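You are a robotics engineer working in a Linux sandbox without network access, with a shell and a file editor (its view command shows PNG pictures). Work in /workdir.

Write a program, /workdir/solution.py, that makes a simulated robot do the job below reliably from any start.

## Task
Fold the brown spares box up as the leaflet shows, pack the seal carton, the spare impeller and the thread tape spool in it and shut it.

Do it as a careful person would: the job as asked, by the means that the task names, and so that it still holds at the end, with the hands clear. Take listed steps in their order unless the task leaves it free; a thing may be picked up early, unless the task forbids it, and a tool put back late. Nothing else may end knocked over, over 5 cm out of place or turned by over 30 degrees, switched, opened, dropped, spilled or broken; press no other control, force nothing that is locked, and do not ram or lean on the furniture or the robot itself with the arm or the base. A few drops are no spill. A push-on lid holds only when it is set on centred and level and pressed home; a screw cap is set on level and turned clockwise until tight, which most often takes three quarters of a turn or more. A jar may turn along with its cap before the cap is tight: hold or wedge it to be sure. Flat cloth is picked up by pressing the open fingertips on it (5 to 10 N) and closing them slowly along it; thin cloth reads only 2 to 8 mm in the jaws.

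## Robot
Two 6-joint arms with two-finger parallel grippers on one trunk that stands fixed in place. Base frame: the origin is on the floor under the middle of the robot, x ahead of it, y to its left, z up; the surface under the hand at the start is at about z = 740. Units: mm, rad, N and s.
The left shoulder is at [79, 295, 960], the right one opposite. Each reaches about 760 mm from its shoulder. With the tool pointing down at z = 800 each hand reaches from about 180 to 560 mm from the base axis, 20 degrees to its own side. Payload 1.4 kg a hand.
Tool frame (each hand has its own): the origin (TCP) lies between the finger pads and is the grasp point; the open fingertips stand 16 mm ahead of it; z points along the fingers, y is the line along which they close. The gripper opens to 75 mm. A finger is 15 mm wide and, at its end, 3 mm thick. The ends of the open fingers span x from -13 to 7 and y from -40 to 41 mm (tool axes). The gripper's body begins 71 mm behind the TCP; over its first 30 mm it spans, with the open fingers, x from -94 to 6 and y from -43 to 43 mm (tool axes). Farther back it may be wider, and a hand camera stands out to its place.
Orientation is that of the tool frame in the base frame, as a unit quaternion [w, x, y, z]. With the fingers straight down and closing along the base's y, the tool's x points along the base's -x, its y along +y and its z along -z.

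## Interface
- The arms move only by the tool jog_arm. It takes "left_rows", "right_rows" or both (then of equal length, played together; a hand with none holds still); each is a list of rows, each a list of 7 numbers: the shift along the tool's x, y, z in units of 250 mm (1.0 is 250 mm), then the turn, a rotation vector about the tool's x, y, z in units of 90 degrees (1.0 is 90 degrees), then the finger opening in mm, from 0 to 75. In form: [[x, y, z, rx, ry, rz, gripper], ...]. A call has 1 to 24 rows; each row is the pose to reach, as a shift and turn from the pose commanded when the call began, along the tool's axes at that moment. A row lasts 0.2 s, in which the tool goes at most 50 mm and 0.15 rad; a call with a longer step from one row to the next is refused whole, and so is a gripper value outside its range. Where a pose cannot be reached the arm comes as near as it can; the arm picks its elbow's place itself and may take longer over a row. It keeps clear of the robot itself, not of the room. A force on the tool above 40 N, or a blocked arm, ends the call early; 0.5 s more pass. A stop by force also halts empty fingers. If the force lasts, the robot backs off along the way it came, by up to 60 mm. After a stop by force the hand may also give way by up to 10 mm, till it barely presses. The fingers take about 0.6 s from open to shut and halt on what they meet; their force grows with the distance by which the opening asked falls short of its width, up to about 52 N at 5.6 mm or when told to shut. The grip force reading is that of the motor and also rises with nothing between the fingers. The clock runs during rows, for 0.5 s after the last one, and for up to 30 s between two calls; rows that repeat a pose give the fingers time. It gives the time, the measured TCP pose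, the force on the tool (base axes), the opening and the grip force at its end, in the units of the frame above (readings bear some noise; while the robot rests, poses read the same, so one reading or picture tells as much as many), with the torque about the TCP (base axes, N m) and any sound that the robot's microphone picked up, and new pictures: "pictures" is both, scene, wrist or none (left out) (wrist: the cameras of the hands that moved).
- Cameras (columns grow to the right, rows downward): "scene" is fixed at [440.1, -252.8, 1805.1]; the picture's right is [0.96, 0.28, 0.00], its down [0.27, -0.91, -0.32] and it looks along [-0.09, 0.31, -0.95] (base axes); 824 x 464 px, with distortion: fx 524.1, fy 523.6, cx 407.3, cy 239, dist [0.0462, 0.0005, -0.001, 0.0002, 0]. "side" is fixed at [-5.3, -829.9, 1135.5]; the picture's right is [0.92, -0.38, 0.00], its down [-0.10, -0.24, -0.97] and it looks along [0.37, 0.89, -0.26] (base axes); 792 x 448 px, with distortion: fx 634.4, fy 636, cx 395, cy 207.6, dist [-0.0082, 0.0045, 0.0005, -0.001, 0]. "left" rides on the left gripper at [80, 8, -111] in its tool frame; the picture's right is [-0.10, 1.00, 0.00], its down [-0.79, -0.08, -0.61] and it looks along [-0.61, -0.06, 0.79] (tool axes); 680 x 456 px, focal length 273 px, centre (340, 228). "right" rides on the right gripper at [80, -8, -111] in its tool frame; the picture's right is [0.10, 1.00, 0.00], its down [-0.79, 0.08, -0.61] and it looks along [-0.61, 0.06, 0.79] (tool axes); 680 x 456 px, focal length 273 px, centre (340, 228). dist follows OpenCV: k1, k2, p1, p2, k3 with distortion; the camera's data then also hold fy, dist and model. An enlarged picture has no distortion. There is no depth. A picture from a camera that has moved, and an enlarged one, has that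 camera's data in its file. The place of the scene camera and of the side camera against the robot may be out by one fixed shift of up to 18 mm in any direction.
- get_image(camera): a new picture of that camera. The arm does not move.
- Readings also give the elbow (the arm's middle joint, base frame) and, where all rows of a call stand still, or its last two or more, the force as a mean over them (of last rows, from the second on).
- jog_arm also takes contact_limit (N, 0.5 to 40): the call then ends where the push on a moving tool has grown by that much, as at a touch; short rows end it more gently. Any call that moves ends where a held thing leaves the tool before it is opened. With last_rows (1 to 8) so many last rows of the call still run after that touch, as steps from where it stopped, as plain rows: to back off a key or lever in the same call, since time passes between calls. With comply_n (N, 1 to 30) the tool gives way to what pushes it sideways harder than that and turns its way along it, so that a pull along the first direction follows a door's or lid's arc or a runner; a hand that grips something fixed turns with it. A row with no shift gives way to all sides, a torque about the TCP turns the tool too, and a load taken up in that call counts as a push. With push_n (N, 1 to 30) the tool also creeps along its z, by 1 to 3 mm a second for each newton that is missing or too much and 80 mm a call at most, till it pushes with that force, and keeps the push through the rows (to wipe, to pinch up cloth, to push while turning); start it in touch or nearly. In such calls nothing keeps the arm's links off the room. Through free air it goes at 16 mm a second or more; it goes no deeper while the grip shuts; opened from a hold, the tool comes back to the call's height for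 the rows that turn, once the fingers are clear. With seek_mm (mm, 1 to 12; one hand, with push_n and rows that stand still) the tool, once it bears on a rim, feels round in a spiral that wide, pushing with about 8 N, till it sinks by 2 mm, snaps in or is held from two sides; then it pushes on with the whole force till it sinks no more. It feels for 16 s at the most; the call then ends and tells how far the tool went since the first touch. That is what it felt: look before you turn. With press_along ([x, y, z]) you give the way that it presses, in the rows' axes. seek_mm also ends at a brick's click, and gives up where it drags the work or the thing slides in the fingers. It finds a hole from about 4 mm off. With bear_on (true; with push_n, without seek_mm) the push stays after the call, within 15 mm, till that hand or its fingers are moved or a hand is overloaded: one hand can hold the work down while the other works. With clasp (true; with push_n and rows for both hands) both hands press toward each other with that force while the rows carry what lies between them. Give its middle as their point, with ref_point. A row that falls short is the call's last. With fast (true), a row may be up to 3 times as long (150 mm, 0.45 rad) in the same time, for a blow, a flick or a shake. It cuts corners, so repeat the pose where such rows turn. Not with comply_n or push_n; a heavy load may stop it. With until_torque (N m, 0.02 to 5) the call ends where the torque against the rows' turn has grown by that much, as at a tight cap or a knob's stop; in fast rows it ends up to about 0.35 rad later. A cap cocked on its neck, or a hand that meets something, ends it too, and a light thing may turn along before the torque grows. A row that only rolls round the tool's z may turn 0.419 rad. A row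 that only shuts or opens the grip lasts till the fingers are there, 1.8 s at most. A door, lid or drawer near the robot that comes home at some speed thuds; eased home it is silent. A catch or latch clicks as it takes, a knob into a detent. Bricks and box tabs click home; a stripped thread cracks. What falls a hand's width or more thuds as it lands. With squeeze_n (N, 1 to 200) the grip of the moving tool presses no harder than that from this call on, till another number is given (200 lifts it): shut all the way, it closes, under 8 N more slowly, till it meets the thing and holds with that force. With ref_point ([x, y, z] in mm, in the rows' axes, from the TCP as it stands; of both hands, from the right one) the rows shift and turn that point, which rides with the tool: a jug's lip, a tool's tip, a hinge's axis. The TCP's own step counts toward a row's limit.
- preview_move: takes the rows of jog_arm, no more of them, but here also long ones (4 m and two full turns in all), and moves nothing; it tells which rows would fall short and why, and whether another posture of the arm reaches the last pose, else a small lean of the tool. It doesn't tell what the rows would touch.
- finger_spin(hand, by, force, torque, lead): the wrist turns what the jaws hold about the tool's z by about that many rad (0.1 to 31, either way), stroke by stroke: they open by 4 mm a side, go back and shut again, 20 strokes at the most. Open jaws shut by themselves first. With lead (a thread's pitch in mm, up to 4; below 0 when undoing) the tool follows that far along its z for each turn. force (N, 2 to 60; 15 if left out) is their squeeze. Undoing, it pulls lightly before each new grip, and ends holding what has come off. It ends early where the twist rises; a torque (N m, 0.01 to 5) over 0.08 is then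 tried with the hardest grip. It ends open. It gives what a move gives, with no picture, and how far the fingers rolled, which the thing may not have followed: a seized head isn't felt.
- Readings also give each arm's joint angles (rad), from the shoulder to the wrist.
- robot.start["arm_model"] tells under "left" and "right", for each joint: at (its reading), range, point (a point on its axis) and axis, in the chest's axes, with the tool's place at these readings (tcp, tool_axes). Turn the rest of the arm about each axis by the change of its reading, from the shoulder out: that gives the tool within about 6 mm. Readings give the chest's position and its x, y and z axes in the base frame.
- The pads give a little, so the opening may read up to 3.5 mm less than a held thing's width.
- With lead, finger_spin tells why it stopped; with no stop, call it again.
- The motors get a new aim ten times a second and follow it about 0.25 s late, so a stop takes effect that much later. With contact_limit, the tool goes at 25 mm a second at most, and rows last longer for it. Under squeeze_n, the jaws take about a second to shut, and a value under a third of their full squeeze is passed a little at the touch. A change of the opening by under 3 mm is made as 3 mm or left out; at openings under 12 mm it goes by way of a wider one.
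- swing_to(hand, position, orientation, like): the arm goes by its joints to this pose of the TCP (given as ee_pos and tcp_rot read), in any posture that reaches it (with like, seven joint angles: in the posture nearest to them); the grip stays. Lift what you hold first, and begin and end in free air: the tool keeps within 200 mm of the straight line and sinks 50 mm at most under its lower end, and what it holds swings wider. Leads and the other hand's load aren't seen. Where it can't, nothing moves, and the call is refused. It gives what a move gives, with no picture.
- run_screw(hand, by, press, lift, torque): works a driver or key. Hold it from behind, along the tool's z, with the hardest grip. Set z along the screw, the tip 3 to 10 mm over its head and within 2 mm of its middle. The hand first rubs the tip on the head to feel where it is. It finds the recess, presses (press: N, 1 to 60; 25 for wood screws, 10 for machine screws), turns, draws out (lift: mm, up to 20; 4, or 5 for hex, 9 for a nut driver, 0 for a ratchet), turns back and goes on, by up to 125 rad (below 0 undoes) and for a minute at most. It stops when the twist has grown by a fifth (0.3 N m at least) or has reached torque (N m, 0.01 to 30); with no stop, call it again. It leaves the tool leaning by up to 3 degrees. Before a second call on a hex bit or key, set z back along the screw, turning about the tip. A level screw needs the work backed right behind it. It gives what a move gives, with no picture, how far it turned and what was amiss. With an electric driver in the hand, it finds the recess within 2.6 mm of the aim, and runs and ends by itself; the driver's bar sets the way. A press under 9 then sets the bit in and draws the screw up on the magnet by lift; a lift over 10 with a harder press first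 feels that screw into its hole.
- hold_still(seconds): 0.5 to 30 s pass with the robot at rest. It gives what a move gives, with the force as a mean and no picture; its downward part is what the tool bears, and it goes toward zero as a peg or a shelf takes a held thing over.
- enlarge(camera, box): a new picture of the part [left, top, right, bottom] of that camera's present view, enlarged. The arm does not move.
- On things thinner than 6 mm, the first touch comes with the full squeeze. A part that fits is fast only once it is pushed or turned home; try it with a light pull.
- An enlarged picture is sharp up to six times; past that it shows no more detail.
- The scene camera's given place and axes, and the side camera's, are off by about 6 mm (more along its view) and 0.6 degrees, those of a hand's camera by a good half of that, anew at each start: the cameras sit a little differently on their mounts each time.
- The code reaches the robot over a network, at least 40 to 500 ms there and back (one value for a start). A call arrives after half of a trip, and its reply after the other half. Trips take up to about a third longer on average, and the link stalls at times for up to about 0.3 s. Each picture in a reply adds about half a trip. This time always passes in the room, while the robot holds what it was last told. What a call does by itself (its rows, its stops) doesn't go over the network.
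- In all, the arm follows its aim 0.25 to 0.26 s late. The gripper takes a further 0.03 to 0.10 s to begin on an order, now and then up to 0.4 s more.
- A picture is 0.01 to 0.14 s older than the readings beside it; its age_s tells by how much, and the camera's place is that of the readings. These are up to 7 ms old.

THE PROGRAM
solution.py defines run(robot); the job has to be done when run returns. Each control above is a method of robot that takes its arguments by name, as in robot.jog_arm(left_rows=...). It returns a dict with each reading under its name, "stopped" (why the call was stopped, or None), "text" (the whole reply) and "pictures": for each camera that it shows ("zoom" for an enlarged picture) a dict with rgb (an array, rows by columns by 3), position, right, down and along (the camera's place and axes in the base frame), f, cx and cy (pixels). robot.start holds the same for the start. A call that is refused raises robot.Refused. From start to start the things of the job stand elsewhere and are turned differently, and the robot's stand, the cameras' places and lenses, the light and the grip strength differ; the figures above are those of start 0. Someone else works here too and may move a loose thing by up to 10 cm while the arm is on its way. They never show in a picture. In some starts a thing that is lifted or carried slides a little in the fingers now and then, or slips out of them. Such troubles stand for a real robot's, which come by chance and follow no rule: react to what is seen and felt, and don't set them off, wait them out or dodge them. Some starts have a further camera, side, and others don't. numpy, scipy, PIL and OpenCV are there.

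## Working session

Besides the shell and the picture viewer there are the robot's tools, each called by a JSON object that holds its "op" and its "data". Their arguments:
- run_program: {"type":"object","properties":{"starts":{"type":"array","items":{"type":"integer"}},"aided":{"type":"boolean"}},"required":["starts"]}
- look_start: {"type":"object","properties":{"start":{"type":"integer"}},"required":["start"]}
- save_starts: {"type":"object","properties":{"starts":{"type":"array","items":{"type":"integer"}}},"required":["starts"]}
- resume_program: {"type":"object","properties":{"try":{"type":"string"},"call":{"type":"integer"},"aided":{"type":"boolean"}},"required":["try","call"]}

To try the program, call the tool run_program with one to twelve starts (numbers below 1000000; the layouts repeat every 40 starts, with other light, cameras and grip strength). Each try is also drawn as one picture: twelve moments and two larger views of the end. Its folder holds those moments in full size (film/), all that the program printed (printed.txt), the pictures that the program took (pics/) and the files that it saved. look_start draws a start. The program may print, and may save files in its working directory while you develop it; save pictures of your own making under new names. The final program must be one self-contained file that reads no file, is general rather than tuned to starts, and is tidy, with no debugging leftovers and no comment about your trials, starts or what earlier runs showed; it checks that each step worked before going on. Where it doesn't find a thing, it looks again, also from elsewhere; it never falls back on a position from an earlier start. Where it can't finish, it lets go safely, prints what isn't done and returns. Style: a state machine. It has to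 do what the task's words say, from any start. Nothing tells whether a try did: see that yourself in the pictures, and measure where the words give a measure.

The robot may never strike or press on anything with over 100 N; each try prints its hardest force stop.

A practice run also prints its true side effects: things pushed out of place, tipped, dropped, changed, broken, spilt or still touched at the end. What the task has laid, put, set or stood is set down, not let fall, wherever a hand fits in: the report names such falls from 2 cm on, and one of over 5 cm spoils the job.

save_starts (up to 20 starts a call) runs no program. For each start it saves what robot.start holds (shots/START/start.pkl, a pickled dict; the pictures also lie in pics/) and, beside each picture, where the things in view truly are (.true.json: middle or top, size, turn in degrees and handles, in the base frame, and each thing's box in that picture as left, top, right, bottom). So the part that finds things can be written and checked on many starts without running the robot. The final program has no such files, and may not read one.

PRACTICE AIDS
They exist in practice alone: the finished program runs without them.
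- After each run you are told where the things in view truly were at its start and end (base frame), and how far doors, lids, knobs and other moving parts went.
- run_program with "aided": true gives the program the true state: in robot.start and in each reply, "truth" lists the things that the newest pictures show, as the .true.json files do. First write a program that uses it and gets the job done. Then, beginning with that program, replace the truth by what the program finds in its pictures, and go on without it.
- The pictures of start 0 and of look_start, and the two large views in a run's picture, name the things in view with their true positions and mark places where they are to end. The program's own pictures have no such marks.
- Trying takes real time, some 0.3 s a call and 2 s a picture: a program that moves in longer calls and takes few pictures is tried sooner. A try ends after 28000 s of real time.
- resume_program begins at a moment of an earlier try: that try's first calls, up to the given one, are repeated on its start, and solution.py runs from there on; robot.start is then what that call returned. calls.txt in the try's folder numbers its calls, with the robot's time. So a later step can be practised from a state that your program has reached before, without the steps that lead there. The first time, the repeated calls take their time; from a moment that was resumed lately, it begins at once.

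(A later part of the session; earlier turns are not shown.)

{"op": "run_program", "data": {"starts": [59,28,23,35], "aided": true}}

```text
start 59: the program ran to its end; ended at 137 s after 77 calls; force stops 0; side effects: none; picture: runs/096_start59/film.png
truly, at the start (base frame, mm): brown spares box middle [459.0, 92.0, 741.0], turned 2.0 degrees; seal carton middle [427.0, -164.0, 752.0], turned -15.0 degrees; brown spares box inside top [459.0, 94.0, 743.0], turned 2.0 degrees; spare impeller middle [626.0, -105.0, 751.0], turned -11.0 degrees; thread tape spool middle [395.0, -289.0, 749.0], turned 159.0 degrees; brown spares box left side middle [345.0, 89.0, 741.0], turned to -0.0 degrees (shut 90.0, open 0.0); brown spares box left front ear middle [348.0, -4.0, 741.0], turned to -0.0 degrees (shut 90.0, open 0.0); brown spares box left back ear middle [343.0, 182.0, 741.0], turned to 0.0 degrees (shut 90.0, open 0.0); brown spares box front wall middle [462.0, -2.0, 741.0], turned to -0.0 degrees (shut 90.0, open 0.0); brown spares box inner wall middle [463.0, -64.0, 741.0], turned to -0.0 degrees (shut 90.0, open 0.0); brown spares box wall top middle [462.0, -33.0, 741.0], turned to -0.0 degrees (shut 90.0, open 0.0); brown spares box back wall middle [457.0, 186.0, 741.0], turned to -0.0 degrees (shut 90.0, open 0.0); brown spares box left lid wing middle [352.0, 275.0, 741.0], turned to 0.0 degrees (shut 90.0, open 0.0); brown spares box lid middle [454.0, 275.0, 741.0], turned to -0.0 degrees (shut 90.0, open 0.0); brown spares box right side middle [573.0, 95.0, 741.0], turned to -0.0 degrees (shut 90.0, open 0.0); brown spares box right front ear middle [576.0, 2.0, 741.0], turned to -0.0 degrees (shut 90.0, open 0.0)
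truly, at the end (base frame, mm): brown spares box middle [459.0, 92.0, 741.0], turned 2.0 degrees; seal carton middle [449.0, -406.0, 752.0], turned -18.0 degrees; brown spares box inside top [459.0, 94.0, 743.0], turned 2.0 degrees; spare impeller middle [326.0, -407.0, 751.0], turned -80.0 degrees; thread tape spool middle [571.0, -377.0, 749.0], turned -152.0 degrees; brown spares box left lid wing middle [352.0, 275.0, 741.0], turned to 0.0 degrees (shut 90.0, open 0.0); brown spares box lid flap middle [452.0, 360.0, 741.0], turned to -0.0 degrees (shut 90.0, open 0.0); brown spares box inner wall middle [463.0, -64.0, 741.0], turned to -0.0 degrees (shut 90.0, open 0.0); brown spares box lid middle [454.0, 275.0, 741.0], turned to -0.0 degrees (shut 90.0, open 0.0); brown spares box left back ear middle [343.0, 182.0, 741.0], turned to 0.0 degrees (shut 90.0, open 0.0); brown spares box wall top middle [462.0, -33.0, 741.0], turned to -0.0 degrees (shut 90.0, open 0.0); brown spares box right front ear middle [576.0, 2.0, 741.0], turned to -0.0 degrees (shut 90.0, open 0.0); brown spares box front wall middle [462.0, -2.0, 741.0], turned to -0.0 degrees (shut 90.0, open 0.0); brown spares box back wall middle [457.0, 186.0, 741.0], turned to -0.0 degrees (shut 90.0, open 0.0); brown spares box right lid wing middle [557.0, 281.0, 741.0], turned to 0.0 degrees (shut 90.0, open 0.0); brown spares box left side middle [345.0, 89.0, 741.0], turned to -0.0 degrees (shut 90.0, open 0.0)
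truly, parts that move: brown spares box left side turns from 90 (shut) to 0 (open) degrees: -0 at the start, -0 to -0 on the way, -0 at the end; brown spares box left front ear turns from 90 (shut) to 0 (open) degrees: -0 at the start, -0 to -0 on the way, -0 at the end; brown spares box left back ear turns from 90 (shut) to 0 (open) degrees: 0 at the start, 0 to 0 on the way, 0 at the end; brown spares box front wall turns from 90 (shut) to 0 (open) degrees: -0 at the start, -0 to -0 on the way, -0 at the end; brown spares box inner wall turns from 90 (shut) to 0 (open) degrees: -0 at the start, -0 to -0 on the way, -0 at the end; brown spares box wall top turns from 90 (shut) to 0 (open) degrees: -0 at the start, -0 to -0 on the way, -0 at the end; brown spares box back wall turns from 90 (shut) to 0 (open) degrees: -0 at the start, -0 to -0 on the way, -0 at the end; brown spares box left lid wing turns from 90 (shut) to 0 (open) degrees: 0 at the start, 0 to 0 on the way, 0 at the end
0 [ -77.9 -387.2   -2.9] F[-1.6  0.5  7.2] g52.6/18.2
thread tape spool [ 395.1 -290.9    0. ] True

start 28: the program ran to its end; ended at 144 s after 84 calls; force stops 0; side effects: none; picture: runs/096_start28/film.png
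truly, at the start (base frame, mm): brown spares box middle [459.0, 97.0, 741.0], turned -169.0 degrees; seal carton middle [373.0, -238.0, 752.0], turned -49.0 degrees; brown spares box inside top [460.0, 96.0, 743.0], turned -169.0 degrees; spare impeller middle [699.0, -93.0, 751.0], turned 86.0 degrees; thread tape spool middle [667.0, -221.0, 749.0], turned -90.0 degrees; brown spares box right side middle [347.0, 76.0, 741.0], turned to -0.0 degrees (shut 90.0, open 0.0); brown spares box right front ear middle [330.0, 167.0, 741.0], turned to -0.0 degrees (shut 90.0, open 0.0); brown spares box right back ear middle [365.0, -15.0, 741.0], turned to 0.0 degrees (shut 90.0, open 0.0); brown spares box right lid wing middle [393.0, -104.0, 741.0], turned to 0.0 degrees (shut 90.0, open 0.0); brown spares box front wall middle [442.0, 190.0, 741.0], turned to -0.0 degrees (shut 90.0, open 0.0); brown spares box back wall middle [477.0, 5.0, 741.0], turned to -0.0 degrees (shut 90.0, open 0.0); brown spares box wall top middle [436.0, 220.0, 741.0], turned to -0.0 degrees (shut 90.0, open 0.0); brown spares box inner wall middle [431.0, 250.0, 741.0], turned to -0.0 degrees (shut 90.0, open 0.0); brown spares box lid middle [493.0, -83.0, 741.0], turned to -0.0 degrees (shut 90.0, open 0.0); brown spares box lid flap middle [509.0, -166.0, 741.0], turned to -0.0 degrees (shut 90.0, open 0.0); brown spares box left side middle [572.0, 119.0, 741.0], turned to -0.0 degrees (shut 90.0, open 0.0)
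truly, at the end (base frame, mm): brown spares box middle [459.0, 97.0, 741.0], turned -169.0 degrees; seal carton middle [502.0, -413.0, 752.0], turned -16.0 degrees; brown spares box inside top [460.0, 96.0, 743.0], turned -169.0 degrees; spare impeller middle [388.0, -413.0, 751.0], turned 49.0 degrees; thread tape spool middle [600.0, -358.0, 749.0], turned -98.0 degrees; brown spares box lid flap middle [509.0, -166.0, 741.0], turned to -0.0 degrees (shut 90.0, open 0.0); brown spares box left lid wing middle [595.0, -67.0, 741.0], turned to 0.0 degrees (shut 90.0, open 0.0); brown spares box lid middle [493.0, -83.0, 741.0], turned to -0.0 degrees (shut 90.0, open 0.0); brown spares box right lid wing middle [393.0, -104.0, 741.0], turned to 0.0 degrees (shut 90.0, open 0.0); brown spares box inner wall middle [431.0, 250.0, 741.0], turned to -0.0 degrees (shut 90.0, open 0.0); brown spares box right front ear middle [330.0, 167.0, 741.0], turned to -0.0 degrees (shut 90.0, open 0.0); brown spares box wall top middle [436.0, 220.0, 741.0], turned to -0.0 degrees (shut 90.0, open 0.0); brown spares box back wall middle [477.0, 5.0, 741.0], turned to -0.0 degrees (shut 90.0, open 0.0); brown spares box left back ear middle [589.0, 28.0, 741.0], turned to 0.0 degrees (shut 90.0, open 0.0); brown spares box front wall middle [442.0, 190.0, 741.0], turned to -0.0 degrees (shut 90.0, open 0.0); brown spares box right back ear middle [365.0, -15.0, 741.0], turned to 0.0 degrees (shut 90.0, open 0.0)
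truly, parts that move: brown spares box right side turns from 90 (shut) to 0 (open) degrees: -0 at the start, -0 to -0 on the way, -0 at the end; brown spares box right front ear turns from 90 (shut) to 0 (open) degrees: -0 at the start, -0 to -0 on the way, -0 at the end; brown spares box right back ear turns from 90 (shut) to 0 (open) degrees: 0 at the start, 0 to 0 on the way, 0 at the end; brown spares box right lid wing turns from 90 (shut) to 0 (open) degrees: 0 at the start, 0 to 0 on the way, 0 at the end; brown spares box front wall turns from 90 (shut) to 0 (open) degrees: -0 at the start, -0 to -0 on the way, -0 at the end; brown spares box back wall turns from 90 (shut) to 0 (open) degrees: -0 at the start, -0 to -0 on the way, -0 at the end; brown spares box wall top turns from 90 (shut) to 0 (open) degrees: -0 at the start, -0 to -0 on the way, -0 at the end; brown spares box inner wall turns from 90 (shut) to 0 (open) degrees: -0 at the start, -0 to -0 on the way, -0 at the end
0 [-140.8  358.9   -1.5] F[ 2.3 -0.1  1.8] g52.8/16.4
thread tape spool [ 657.4 -229.2    0. ] True

start 23: the program ran to its end; ended at 172 s after 88 calls; force stops 0; side effects: none; picture: runs/096_start23/film.png
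truly, at the start (base frame, mm): brown spares box middle [446.0, 151.0, 741.0], turned -26.0 degrees; seal carton middle [529.0, -100.0, 752.0], turned -119.0 degrees; brown spares box inside top [447.0, 153.0, 743.0], turned -26.0 degrees; spare impeller middle [600.0, 0.0, 751.0], turned -1.0 degrees; thread tape spool middle [344.0, -114.0, 749.0], turned 172.0 degrees; brown spares box left side middle [343.0, 201.0, 741.0], turned to -0.0 degrees (shut 90.0, open 0.0); brown spares box left front ear middle [303.0, 118.0, 741.0], turned to -0.0 degrees (shut 90.0, open 0.0); brown spares box left back ear middle [384.0, 284.0, 741.0], turned to 0.0 degrees (shut 90.0, open 0.0); brown spares box front wall middle [405.0, 66.0, 741.0], turned to -0.0 degrees (shut 90.0, open 0.0); brown spares box inner wall middle [378.0, 11.0, 741.0], turned to -0.0 degrees (shut 90.0, open 0.0); brown spares box back wall middle [487.0, 236.0, 741.0], turned to -0.0 degrees (shut 90.0, open 0.0); brown spares box wall top middle [392.0, 39.0, 741.0], turned to -0.0 degrees (shut 90.0, open 0.0); brown spares box left lid wing middle [435.0, 364.0, 741.0], turned to 0.0 degrees (shut 90.0, open 0.0); brown spares box lid middle [526.0, 316.0, 741.0], turned to -0.0 degrees (shut 90.0, open 0.0); brown spares box right side middle [549.0, 102.0, 741.0], turned to -0.0 degrees (shut 90.0, open 0.0); brown spares box right front ear middle [508.0, 18.0, 741.0], turned to -0.0 degrees (shut 90.0, open 0.0)
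truly, at the end (base frame, mm): brown spares box middle [446.0, 151.0, 741.0], turned -26.0 degrees; seal carton middle [441.0, -316.0, 752.0], turned 178.0 degrees; brown spares box inside top [447.0, 153.0, 743.0], turned -26.0 degrees; spare impeller middle [320.0, -315.0, 751.0], turned -65.0 degrees; thread tape spool middle [340.0, -118.0, 749.0], turned 169.0 degrees; brown spares box left lid wing middle [435.0, 364.0, 741.0], turned to 0.0 degrees (shut 90.0, open 0.0); brown spares box left back ear middle [384.0, 284.0, 741.0], turned to 0.0 degrees (shut 90.0, open 0.0); brown spares box left side middle [343.0, 201.0, 741.0], turned to -0.0 degrees (shut 90.0, open 0.0); brown spares box lid middle [526.0, 316.0, 741.0], turned to -0.0 degrees (shut 90.0, open 0.0); brown spares box lid flap middle [562.0, 392.0, 741.0], turned to -0.0 degrees (shut 90.0, open 0.0); brown spares box back wall middle [487.0, 236.0, 741.0], turned to -0.0 degrees (shut 90.0, open 0.0); brown spares box left front ear middle [303.0, 118.0, 741.0], turned to -0.0 degrees (shut 90.0, open 0.0)
truly, parts that move: brown spares box left side turns from 90 (shut) to 0 (open) degrees: -0 at the start, -0 to -0 on the way, -0 at the end; brown spares box left front ear turns from 90 (shut) to 0 (open) degrees: -0 at the start, -0 to -0 on the way, -0 at the end; brown spares box left back ear turns from 90 (shut) to 0 (open) degrees: 0 at the start, 0 to 0 on the way, 0 at the end; brown spares box front wall turns from 90 (shut) to 0 (open) degrees: -0 at the start, -0 to -0 on the way, -0 at the end; brown spares box inner wall turns from 90 (shut) to 0 (open) degrees: -0 at the start, -0 to -0 on the way, -0 at the end; brown spares box back wall turns from 90 (shut) to 0 (open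) degrees: -0 at the start, -0 to -0 on the way, -0 at the end; brown spares box wall top turns from 90 (shut) to 0 (open) degrees: -0 at the start, -0 to -0 on the way, -0 at the end; brown spares box left lid wing turns from 90 (shut) to 0 (open) degrees: 0 at the start, 0 to 0 on the way, 0 at the end
commanded pose is now the measured one
TROUBLE the thread tape spool has slipped out of the fingers

start 35: the program ran to its end; ended at 118 s after 67 calls; force stops 0; side effects: none; picture: runs/096_start35/film.png
truly, at the start (base frame, mm): brown spares box middle [484.0, 274.0, 741.0], turned 49.0 degrees; seal carton middle [416.0, -35.0, 752.0], turned -28.0 degrees; brown spares box inside top [483.0, 275.0, 743.0], turned 49.0 degrees; spare impeller middle [607.0, -60.0, 751.0], turned -7.0 degrees; thread tape spool middle [617.0, 40.0, 749.0], turned 120.0 degrees; brown spares box left back ear middle [339.0, 250.0, 741.0], turned to 0.0 degrees (shut 90.0, open 0.0); brown spares box left side middle [409.0, 188.0, 741.0], turned to -0.0 degrees (shut 90.0, open 0.0); brown spares box left lid wing middle [277.0, 320.0, 741.0], turned to 0.0 degrees (shut 90.0, open 0.0); brown spares box left front ear middle [478.0, 127.0, 741.0], turned to -0.0 degrees (shut 90.0, open 0.0); brown spares box back wall middle [413.0, 336.0, 741.0], turned to -0.0 degrees (shut 90.0, open 0.0); brown spares box lid middle [346.0, 395.0, 741.0], turned to -0.0 degrees (shut 90.0, open 0.0); brown spares box front wall middle [555.0, 212.0, 741.0], turned to -0.0 degrees (shut 90.0, open 0.0); brown spares box wall top middle [578.0, 192.0, 741.0], turned to -0.0 degrees (shut 90.0, open 0.0); brown spares box inner wall middle [601.0, 171.0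, 741.0], turned to -0.0 degrees (shut 90.0, open 0.0); brown spares box lid flap middle [283.0, 451.0, 741.0], turned to -0.0 degrees (shut 90.0, open 0.0); brown spares box right back ear middle [490.0, 421.0, 741.0], turned to 0.0 degrees (shut 90.0, open 0.0)
truly, at the end (base frame, mm): brown spares box middle [484.0, 274.0, 741.0], turned 49.0 degrees; seal carton middle [367.0, -88.0, 752.0], turned -42.0 degrees; brown spares box inside top [483.0, 275.0, 743.0], turned 49.0 degrees; spare impeller middle [338.0, -261.0, 751.0], turned -16.0 degrees; thread tape spool middle [642.0, 41.0, 749.0], turned 92.0 degrees; brown spares box lid flap middle [283.0, 451.0, 741.0], turned to -0.0 degrees (shut 90.0, open 0.0); brown spares box lid middle [346.0, 395.0, 741.0], turned to -0.0 degrees (shut 90.0, open 0.0); brown spares box left lid wing middle [277.0, 320.0, 741.0], turned to 0.0 degrees (shut 90.0, open 0.0); brown spares box right lid wing middle [412.0, 474.0, 741.0], turned to 0.0 degrees (shut 90.0, open 0.0); brown spares box back wall middle [413.0, 336.0, 741.0], turned to -0.0 degrees (shut 90.0, open 0.0); brown spares box left back ear middle [339.0, 250.0, 741.0], turned to 0.0 degrees (shut 90.0, open 0.0); brown spares box right back ear middle [490.0, 421.0, 741.0], turned to 0.0 degrees (shut 90.0, open 0.0); brown spares box left side middle [409.0, 188.0, 741.0], turned to -0.0 degrees (shut 90.0, open 0.0); brown spares box right side middle [559.0, 360.0, 741.0], turned to -0.0 degrees (shut 90.0, open 0.0)
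truly, parts that move: brown spares box left back ear turns from 90 (shut) to 0 (open) degrees: 0 at the start, 0 to 0 on the way, 0 at the end; brown spares box left side turns from 90 (shut) to 0 (open) degrees: -0 at the start, -0 to -0 on the way, -0 at the end; brown spares box left lid wing turns from 90 (shut) to 0 (open) degrees: 0 at the start, 0 to 0 on the way, 0 at the end; brown spares box left front ear turns from 90 (shut) to 0 (open) degrees: -0 at the start, -0 to -0 on the way, -0 at the end; brown spares box back wall turns from 90 (shut) to 0 (open) degrees: -0 at the start, -0 to -0 on the way, -0 at the end; brown spares box lid turns from 90 (shut) to 0 (open) degrees: -0 at the start, -0 to -0 on the way, -0 at the end; brown spares box front wall turns from 90 (shut) to 0 (open) degrees: -0 at the start, -0 to -0 on the way, -0 at the end; brown spares box wall top turns from 90 (shut) to 0 (open) degrees: -0 at the start, -0 to -0 on the way, -0 at the end
-255.9    2.9] F[-0.1 -0.8  0.9] g0.0/14.4
TROUBLE the thread tape spool is not between the fingers
```

```bash
cd /workdir && for s in 59 28 23 35; do echo "=== $s"; cut -c1-200 runs/096_start$s/log.txt; done
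```

```text
=== 59
aside right spare impeller [ 318. -416.]
  at [ 623.5 -117.4  746.5] aim [ 621.4 -116.9  743.4] [-1.2 -0.4  0.6]
   dz 3 [ 1.8 -0.6 -1.4] [0.3 0.1 0.1]
   dz 6 [ 1.6 -0.7 -3.8] [-2.6  0.1  1.7]
   dz 9 [ 1.5  0.5 -3.7] [-4.6 -1.2  3.9]
   dz 12 [ 1.9 -0.6 -3.7] [-4.1 -1.2  5. ]
 picked spare impeller [ 621.4 -116.9] 180 35 true [626.0, -108.0, 751.0] yaw -11.0 tilt 0 inbox [ 161.6 -205.1   11. ] {} [459, 92] 2.0 [ 161.8 -215.5    0.1] F[-3.2 -0.4  2.8] g50.5/18.3
spare impeller [ 625.8 -103.     0. ] True
aside right seal carton [ 443. -416.]
  at [ 422.8 -170.   740.1] aim [ 423.7 -169.8  740. ] [-0.2  0.   0.2]
   dz 3 [-1.1 -0.3 -2.6] [-0.2  0.1  2.6]
   dz 6 [-1.5 -0.5 -3.3] [-1.9  0.   3.9]
   dz 9 [-1.  -0.3 -3.3] [-1.7 -0.3  4.7]
   dz 12 [-1.1 -0.3 -3.3] [-2.  -0.3  5.7]
 picked seal carton [ 423.7 -169.8] 180 0 true [429.0, -165.0, 752.0] yaw -15.0 tilt 0 inbox [ -37.2 -255.4   12. ] {} [459, 92] 2.0 [ -41.1 -260.1   -4.1] F[-0.3  0.   6.2] g54.6/20.2
seal carton [ 427.8 -164.6    1.3] True
aside right thread tape spool [ 568. -391.]
  at [ 391.1 -296.9  740.2] aim [ 390.7 -297.   740. ] [-0.3  0.4  0. ]
   dz 3 [ 0.6  0.1 -1.8] [-0.1  0.9  3. ]
   dz 6 [ 0.2  0.1 -2.4] [-1.9  1.   4.5]
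   dz 9 [ 0.7  0.1 -2.5] [-1.1  0.7  6.2]
   dz 12 [ 0.7  0.1 -2.5] [0.2 1.2 7.2]
 picked thread tape spool [ 390.7 -297. ] 210 0 true [396.0, -292.0, 749.0] yaw 159.0 tilt 0 inbox [ -74.5 -381.2    9. ] {} [459, 92] 2.0 [ -77.9 -387.2   -2.9] F[-1.6  0.5  7.2] g52.6/18.2
thread tape spool [ 395.1 -290.9    0. ] True
=== 28
aside right spare impeller [ 362. -420.]
  at [ 684.7 -107.7  741.1] aim [ 687.3 -107.9  744.2] [ 0.1 -0.8  0.9]
   dz 3 [-3.  -0.  -4.8] [-3.9 -0.7  1.3]
   dz 6 [-2.5  0.2 -5.1] [-2.3 -0.5  2. ]
   dz 9 [-1.9  0.4 -4.7] [-3.  -1.   2.4]
   dz 12 [-1.   0.3 -4.3] [-4.1 -1.1  3.6]
 picked spare impeller [ 687.3 -107.9] 195 44 true [701.0, -95.0, 751.0] yaw 85.0 tilt 0 inbox [-209.5  229.2   11. ] {} [459, 97] -169.0 [-196.2  238.5   -1.5] F[2.3 0.9 2.7] g50.8/16.4
spare impeller [689.8 -97.7   0. ] True
aside right seal carton [ 487. -420.]
  at [ 362.  -242.   740.8] aim [ 360.2 -243.9  740. ] [-0.1 -1.1  0.7]
   dz 3 [ 1.9  1.9 -0.6] [0.  0.1 3.1]
   dz 6 [ 2.1  1.5 -1.2] [0.  0.3 5. ]
   dz 9 [ 2.3  1.6 -1.3] [0.2 0.2 6.9]
   dz 12 [ 2.4  1.7 -1.5] [-0.3  0.1  9.4]
 picked seal carton [ 360.2 -243.9] 180 0 true [373.0, -238.0, 752.0] yaw -49.0 tilt 0 inbox [139.2 309.2  12. ] {} [459, 97] -169.0 [150.2 311.5  -1.5] F[-1.6  0.1  9.4] g54.4/17.0
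seal carton [ 365.6 -242.7    0.7] True
aside right thread tape spool [ 587. -370.]
  at [ 654.1 -233.1  746.6] aim [ 652.2 -233.6  743.4] [ 0.2 -0.3  0.8]
   dz 3 [ 2.   0.6 -1.2] [-1.5  0.   0. ]
   dz 6 [ 2.6  0.5 -3.6] [1.3 0.5 0.9]
   dz 9 [ 2.6  0.5 -4.5] [-1.   0.5  3.1]
   dz 12 [ 3.1  0.5 -4.3] [-1.9  0.9  4.9]
 picked thread tape spool [ 652.2 -233.6] 180 35 true [668.0, -222.0, 749.0] yaw -90.0 tilt 0 inbox [-153.7  347.9    9. ] {} [459, 97] -169.0 [-140.8  358.9   -1.5] F[ 2.3 -0.1  1.8] g52.8/16.4
thread tape spool [ 657.4 -229.2    0. ] True
=== 23
aside right spare impeller [ 314. -316.]
  at [593.2   2.5 748.3] aim [591.5   1.3 743.4] [-1.4 -1.   1.1]
   dz 3 [1.3 1.  2.5] [-1.  -0.4  0. ]
   dz 6 [-0.6  1.3 -1.7] [-2.6 -1.   0.4]
   dz 9 [ 0.5  2.  -3.1] [-0.3 -0.2  0. ]
   dz 12 [ 1.5  1.2 -3.3] [-1.7 -0.9  0.9]
 picked spare impeller [591.5   1.3] 195 35 true [599.0, 3.0, 751.0] yaw -1.0 tilt 0 inbox [207.6 -62.3  11. ] {} [446, 151] -26.0 [203.3 -63.2   0.3] F[ 0.3 -0.4  1.8] g50.8/16.7
spare impeller [592.7  -0.8   0. ] True
aside right seal carton [ 439. -316.]
  at [524.  -97.9 746.4] aim [522.1 -99.9 741.6] [-0.6  0.6  0.4]
   dz 3 [0.6 1.4 1.4] [-0.8 -0.5  0.9]
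   dz 6 [ 0.2  1.2 -1.2] [-0.4 -0.4  1.6]
   dz 9 [-1.1  0.7 -3.1] [-0.6 -0.9  2.2]
   dz 12 [-1.4  0.5 -4.1] [-1.7 -1.4  4.5]
 picked seal carton [522.1 -99.9] 270 15 true [529.0, -99.0, 752.0] yaw -119.0 tilt 0 inbox [ 189.9 -184.7   12. ] {} [446, 151] -26.0 [ 183.4 -185.9   -1.4] F[-0.9 -0.4  3.8] g39.4/18.5
seal carton [521.7 -99.5  -0.5] True
aside right thread tape spool [ 564. -316.]
  at [ 338.5 -114.8  739.3] aim [ 337.  -116.2  740. ] [0.9 1.1 0.8]
   dz 3 [ 1.5  1.5 -1.8] [1.4 2.2 5. ]
   dz 6 [ 1.1  2.1 -1.8] [0.6 1.5 4.7]
   dz 9 [ 2.1  1.5 -1.9] [-0.6  0.2  6. ]
   dz 12 [ 1.9  1.4 -2.2] [-1.   0.4  8. ]
 picked thread tape spool [ 337.  -116.2] 225 0 true [345.0, -115.0, 749.0] yaw 172.0 tilt 0 inbox [  31.9 -280.4    9. ] {} [446, 151] -26.0 [  26.4 -282.6   -1.8] F[-1.2 -0.5  7.9] g52.4/20.5
  # 83 stopped in row 1 (right hand): the held thing left the tool; the commanded pose is now the measured one
TROUBLE the thread tape spool has slipped out of the fingers
=== 35
aside right spare impeller [ 322. -272.]
  at [604.7 -85.  743.7] aim [603.3 -87.1 743.4] [ 0.5 -0.3  0.5]
   dz 3 [ 1.9  2.2 -1.1] [-0.1  0.   0.1]
   dz 6 [-0.   2.8 -6.1] [ 1.6  1.  -0.1]
   dz 9 [-1.5  2.4 -9. ] [-1.5 -0.6 -0.2]
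   dz 12 [ -1.5   2.3 -10.9] [-1.3 -0.4  2.4]
 picked spare impeller [603.3 -87.1] 240 35 true [611.0, -63.0, 751.0] yaw -7.0 tilt 0 inbox [-168.4 -312.6   11. ] {} [484, 274] 49.0 [-190.  -320.8   -8.5] F[-3.6  1.9  0.9] g50.5/16.0
spare impeller [608.8 -63.9   0. ] True
aside right seal carton [ 447. -272.]
TROUBLE the seal carton has been moved
aside right thread tape spool [ 447. -272.]
  at [605.8  19.9 753.5] aim [601.7  17.9 744.2] [-1.4 -1.9 -0.1]
   dz 3 [4.4 0.6 8.1] [-1.2 -1.3  0.2]
   dz 6 [3.7 0.1 4.2] [-2.  -1.   0.5]
   dz 9 [5.5 1.3 3.2] [-0.5 -0.8  0.7]
   dz 12 [ 4.5  0.6 -1.7] [-2.2 -0.4  0.3]
 picked thread tape spool [601.7  17.9] 180 44 true [641.0, 40.0, 749.0] yaw 93.0 tilt 0 inbox [ -71.1 -266.9    9. ] {} [484, 274] 49.0 [-107.7 -255.9    2.9] F[-0.1 -0.8  0.9] g0.0/14.4
TROUBLE the thread tape spool is not between the fingers
```

```bash
cd /workdir && ls runs/096_start35/ runs/096_start35/pics | head -60; python - <<'EOF'
import cv2,numpy as np,glob
fs=sorted(glob.glob('runs/096_start35/e0*.png'))+sorted(glob.glob('runs/096_start59/e00*.png'))
ims=[cv2.resize(cv2.imread(f),(510,342)) for f in fs]
for im,f in zip(ims,fs): cv2.putText(im,f[8:],(5,15),0,.5,(0,255,255),1)
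cv2.imwrite('m.png',np.vstack([np.hstack(ims[i:i+3]) for i in range(0,len(ims),3)]))
EOF
```

```text
runs/096_start35/:
calls.txt
e00_a.png
e00_b.png
e00_c.png
e01_a.png
e01_b.png
e01_c.png
film
film.png
log.txt
pics
printed.txt
solution.py

runs/096_start35/pics:
000_left.json
000_left.png
000_right.json
000_right.png
000_scene.json
000_scene.png
000_side.json
000_side.png
006_scene.json
006_scene.png
008_left.json
008_left.png
014_right.json
014_right.png
018_scene.json
018_scene.png
021_right.json
021_right.png
027_right.json
027_right.png
033_right.json
033_right.png
035_right.json
035_right.png
036_scene.json
036_scene.png
037_side.json
037_side.png
046_right.json
046_right.png
050_right.json
050_right.png
059_right.json
059_right.png
068_right.json
068_right.png
074_right.json
074_right.png
077_right.json
077_right.png
078_scene.json
078_scene.png
079_side.json
079_side.png
```

View /workdir/m.png

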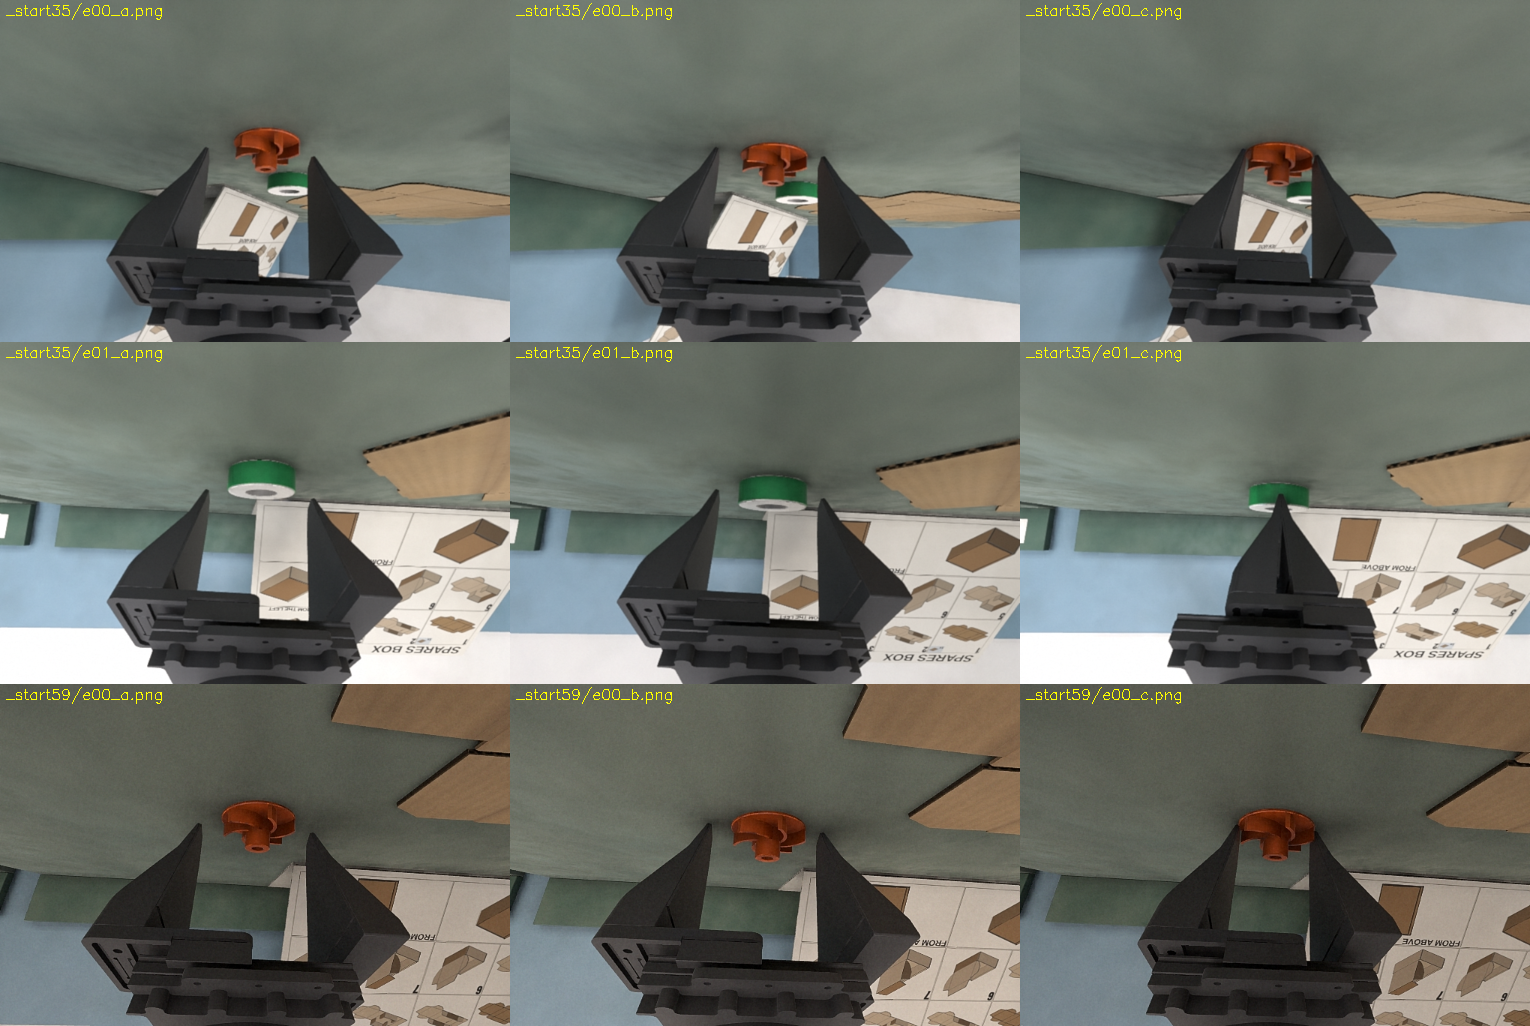

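```bash
cd /workdir && grep -n -B6 -A8 "settle \[ 3.8  2.1 11.3\]" runs/092_start15/log.txt | cut -c1-260; echo; grep -n -B6 -A8 "settle \[ 3.5  5.1 14.1\]" runs/092_start16/log.txt | cut -c1-260; echo; grep -h "settle" runs/09[2-4]*/log.txt | awk '{print}' | cut -c1-110 | sort -t' ' -k1 | python -c "
import sys,re,numpy as np
for l in sys.stdin:
    m=re.findall(r'\[([^\]]*)\]',l); a=np.array(m[1].split(),float)
    if np.linalg.norm(a)>3.5: print(l.strip())
"; sed -n 176,186p core.py
```

```text
154- packed seal carton [-52.  -4.   0.] true [348.0, 115.0, 755.0] yaw -77.0 tilt 0 inbox [-55.5  -9.9  15. ] {} [401, 133] 13.0
155-== PACK call 894 t=1773 box (399,138,14)
156-slide left ('L', 1, 0) [380. 100.] 14.13
157- seen {} fit 1.00 {'B': 41.6} [379, 93] 13.0
158-plan right ('thread tape spool', 165, 24, array([47.7, -7. ]), np.float64(4.6)) None
159- picked thread tape spool [ 400.4 -339.5] 90 24 true [392.0, -341.0, 749.0] yaw 55.0 tilt 0 inbox [ -95.8 -428.6    9. ] {} [379, 93] 13.0 [ -88.  -429.9    2.6] F[0.8 1.  4.1] g52.2/20.3
160:  settle [ 3.8  2.1 11.3] -> [4.4 2.9 5.1] 6 calls; trim [  2.6  25.   22.4  25.  -18.5   0. ]
161- put thread tape spool [45. -7.  0.] true [426.0, 98.0, 757.0] yaw 145.0 tilt 12 inbox [ 47.2 -11.1  17. ] {} [379, 93] 13.0 [50.2 -5.  14.9] F[ 1.   0.8 10.2] g52.1/19.4
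162- packed thread tape spool [45. -7.  0.] true [422.0, 85.0, 752.0] yaw 144.0 tilt 0 inbox [ 40.1 -22.8  12. ] {} [378, 91] 12.0
163-== PACK call 940 t=1851 box (378,97,14)
164-== SHUT call 946 t=1866 box (378,97,14)
165-slide left ('L', 1, 0) [380.  60.] 344.31
166- seen {} fit 1.00 {'B': 40.6} [375, 55] -17.0
167-plan left ('shut', -1, 25, 0) ('wall', 0, -1, -15)
168- lid [ 88.   0. -35.  75.] [-3.2 -2.9 -1.7] {'RB': 89.3, 'B': 86.0, 'I': 98.4, 'lid': 4.7} [375, 54] -17.0 [ -3.2  40.9 170.2] F[-0.1  0.6  0.8] g75.0/0.0 hold 5.9

168- packed seal carton [-52.  -4.   0.] true [333.0, 137.0, 755.0] yaw -70.0 tilt 0 inbox [-52.3  -8.3  15. ] {} [378, 158] 20.0
169-== PACK call 943 t=2181 box (379,163,21)
170-slide left ('L', 1, 0) [380. 120.] 20.87
171- seen {} fit 0.99 {'B': 41.0} [377, 117] 20.0
172-plan right ('thread tape spool', 195, 24, array([46. ,  1.4]), np.float64(3.1)) None
173- picked thread tape spool [ 575.1 -138.1] 180 24 true [578.0, -141.0, 749.0] yaw 11.0 tilt 0 inbox [  90.4 -317.3    9. ] {} [377, 117] 20.0 [  93.  -312.4    7.1] F[-0.6 -0.7  1.1] g52.0/16.1
174:  settle [ 3.5  5.1 14.1] -> [4.4 6.4 7.4] 6 calls; trim [ 1.9 25.  25.  25.   2.3  0. ]
175- put thread tape spool [45.   1.4  0. ] true [422.0, 138.0, 758.0] yaw 47.0 tilt 13 inbox [46.6 -0.5 18. ] {} [377, 117] 20.0 [51.8  5.9 16.7] F[ 1.7 -0.6  8.9] g52.0/16.7
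176- packed thread tape spool [45.   1.4  0. ] true [420.0, 133.0, 752.0] yaw 47.0 tilt 0 inbox [42.9 -4.4 12. ] {} [374, 114] 20.0
177-== PACK call 994 t=2269 box (378,122,21)
178-== SHUT call 1000 t=2287 box (378,122,21)
179-slide left ('L', 1, 0) [420. 200.] 21.11
180- seen {} fit 0.99 {} [415, 191] 20.0
181-plan left ('shut', -1, 25, 25) ('wall', -45, -1, 33)
182- lid [ 88.   0. -35.  75.] [-0.9 -1.1  0.4] {'lid': 4.4, 'I': 100.1} [415, 190] 21.0 [ 24.1  42.7 172.4] F[-1.   1.3  0.6] g74.9/0.1 hold 7.0

settle [ 2.4 -0.4 -3.2] -> [-4.7 -0.6 -2.3] 6 calls; trim [ 0.  -0.9 -1.3  2.  -1.8  0. ]
settle [ 3.5  5.1 14.1] -> [4.4 6.4 7.4] 6 calls; trim [ 1.9 25.  25.  25.   2.3  0. ]
settle [ 3.8  2.1 11.3] -> [4.4 2.9 5.1] 6 calls; trim [  2.6  25.   22.4  25.  -18.5   0. ]
settle [-0.7 -0.7 -3.3] -> [-3.4 -1.7 -3.8] 6 calls; trim [ 1.6 -0.9  5.6 -5.1  0.9  0. ]
settle [-1.   0.9 -1.2] -> [-5.3  0.  -0.7] 6 calls; trim [-2.2 -4.9  7.2  2.9 -1.7  0. ]
# ---------------------------------------------------------------- the arms

TIP = 16.0                                                    # the fingertips ahead of the TCP
STIFFNESS = np.array([80, 80, 80, 10, 10, 10.])               # N m / rad
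FRICTION = np.array([4.3, 10.4, 7.9, 7.4, 7, 6.7]) * 1e-3     # rad that a moving joint trails
BACKLASH = np.array([2.5, 0.8, 0, 0, 0, 0]) * 1e-3            # rad that a link trails its motor
FLEX = np.array([1.2, 1.8, 0.8, 4, 4, 4]) * 1e-3              # rad / N m between motor and link
JOINTS = [0, 1, 3, 4, 5, 6]
LINKS = (34, 36, 30, 38)                                      # radii of the links from the wrist to the upper arm
KEPT_CLEAR = (44, 64, 60, 60)                                 # and what the robot keeps clear round them
```

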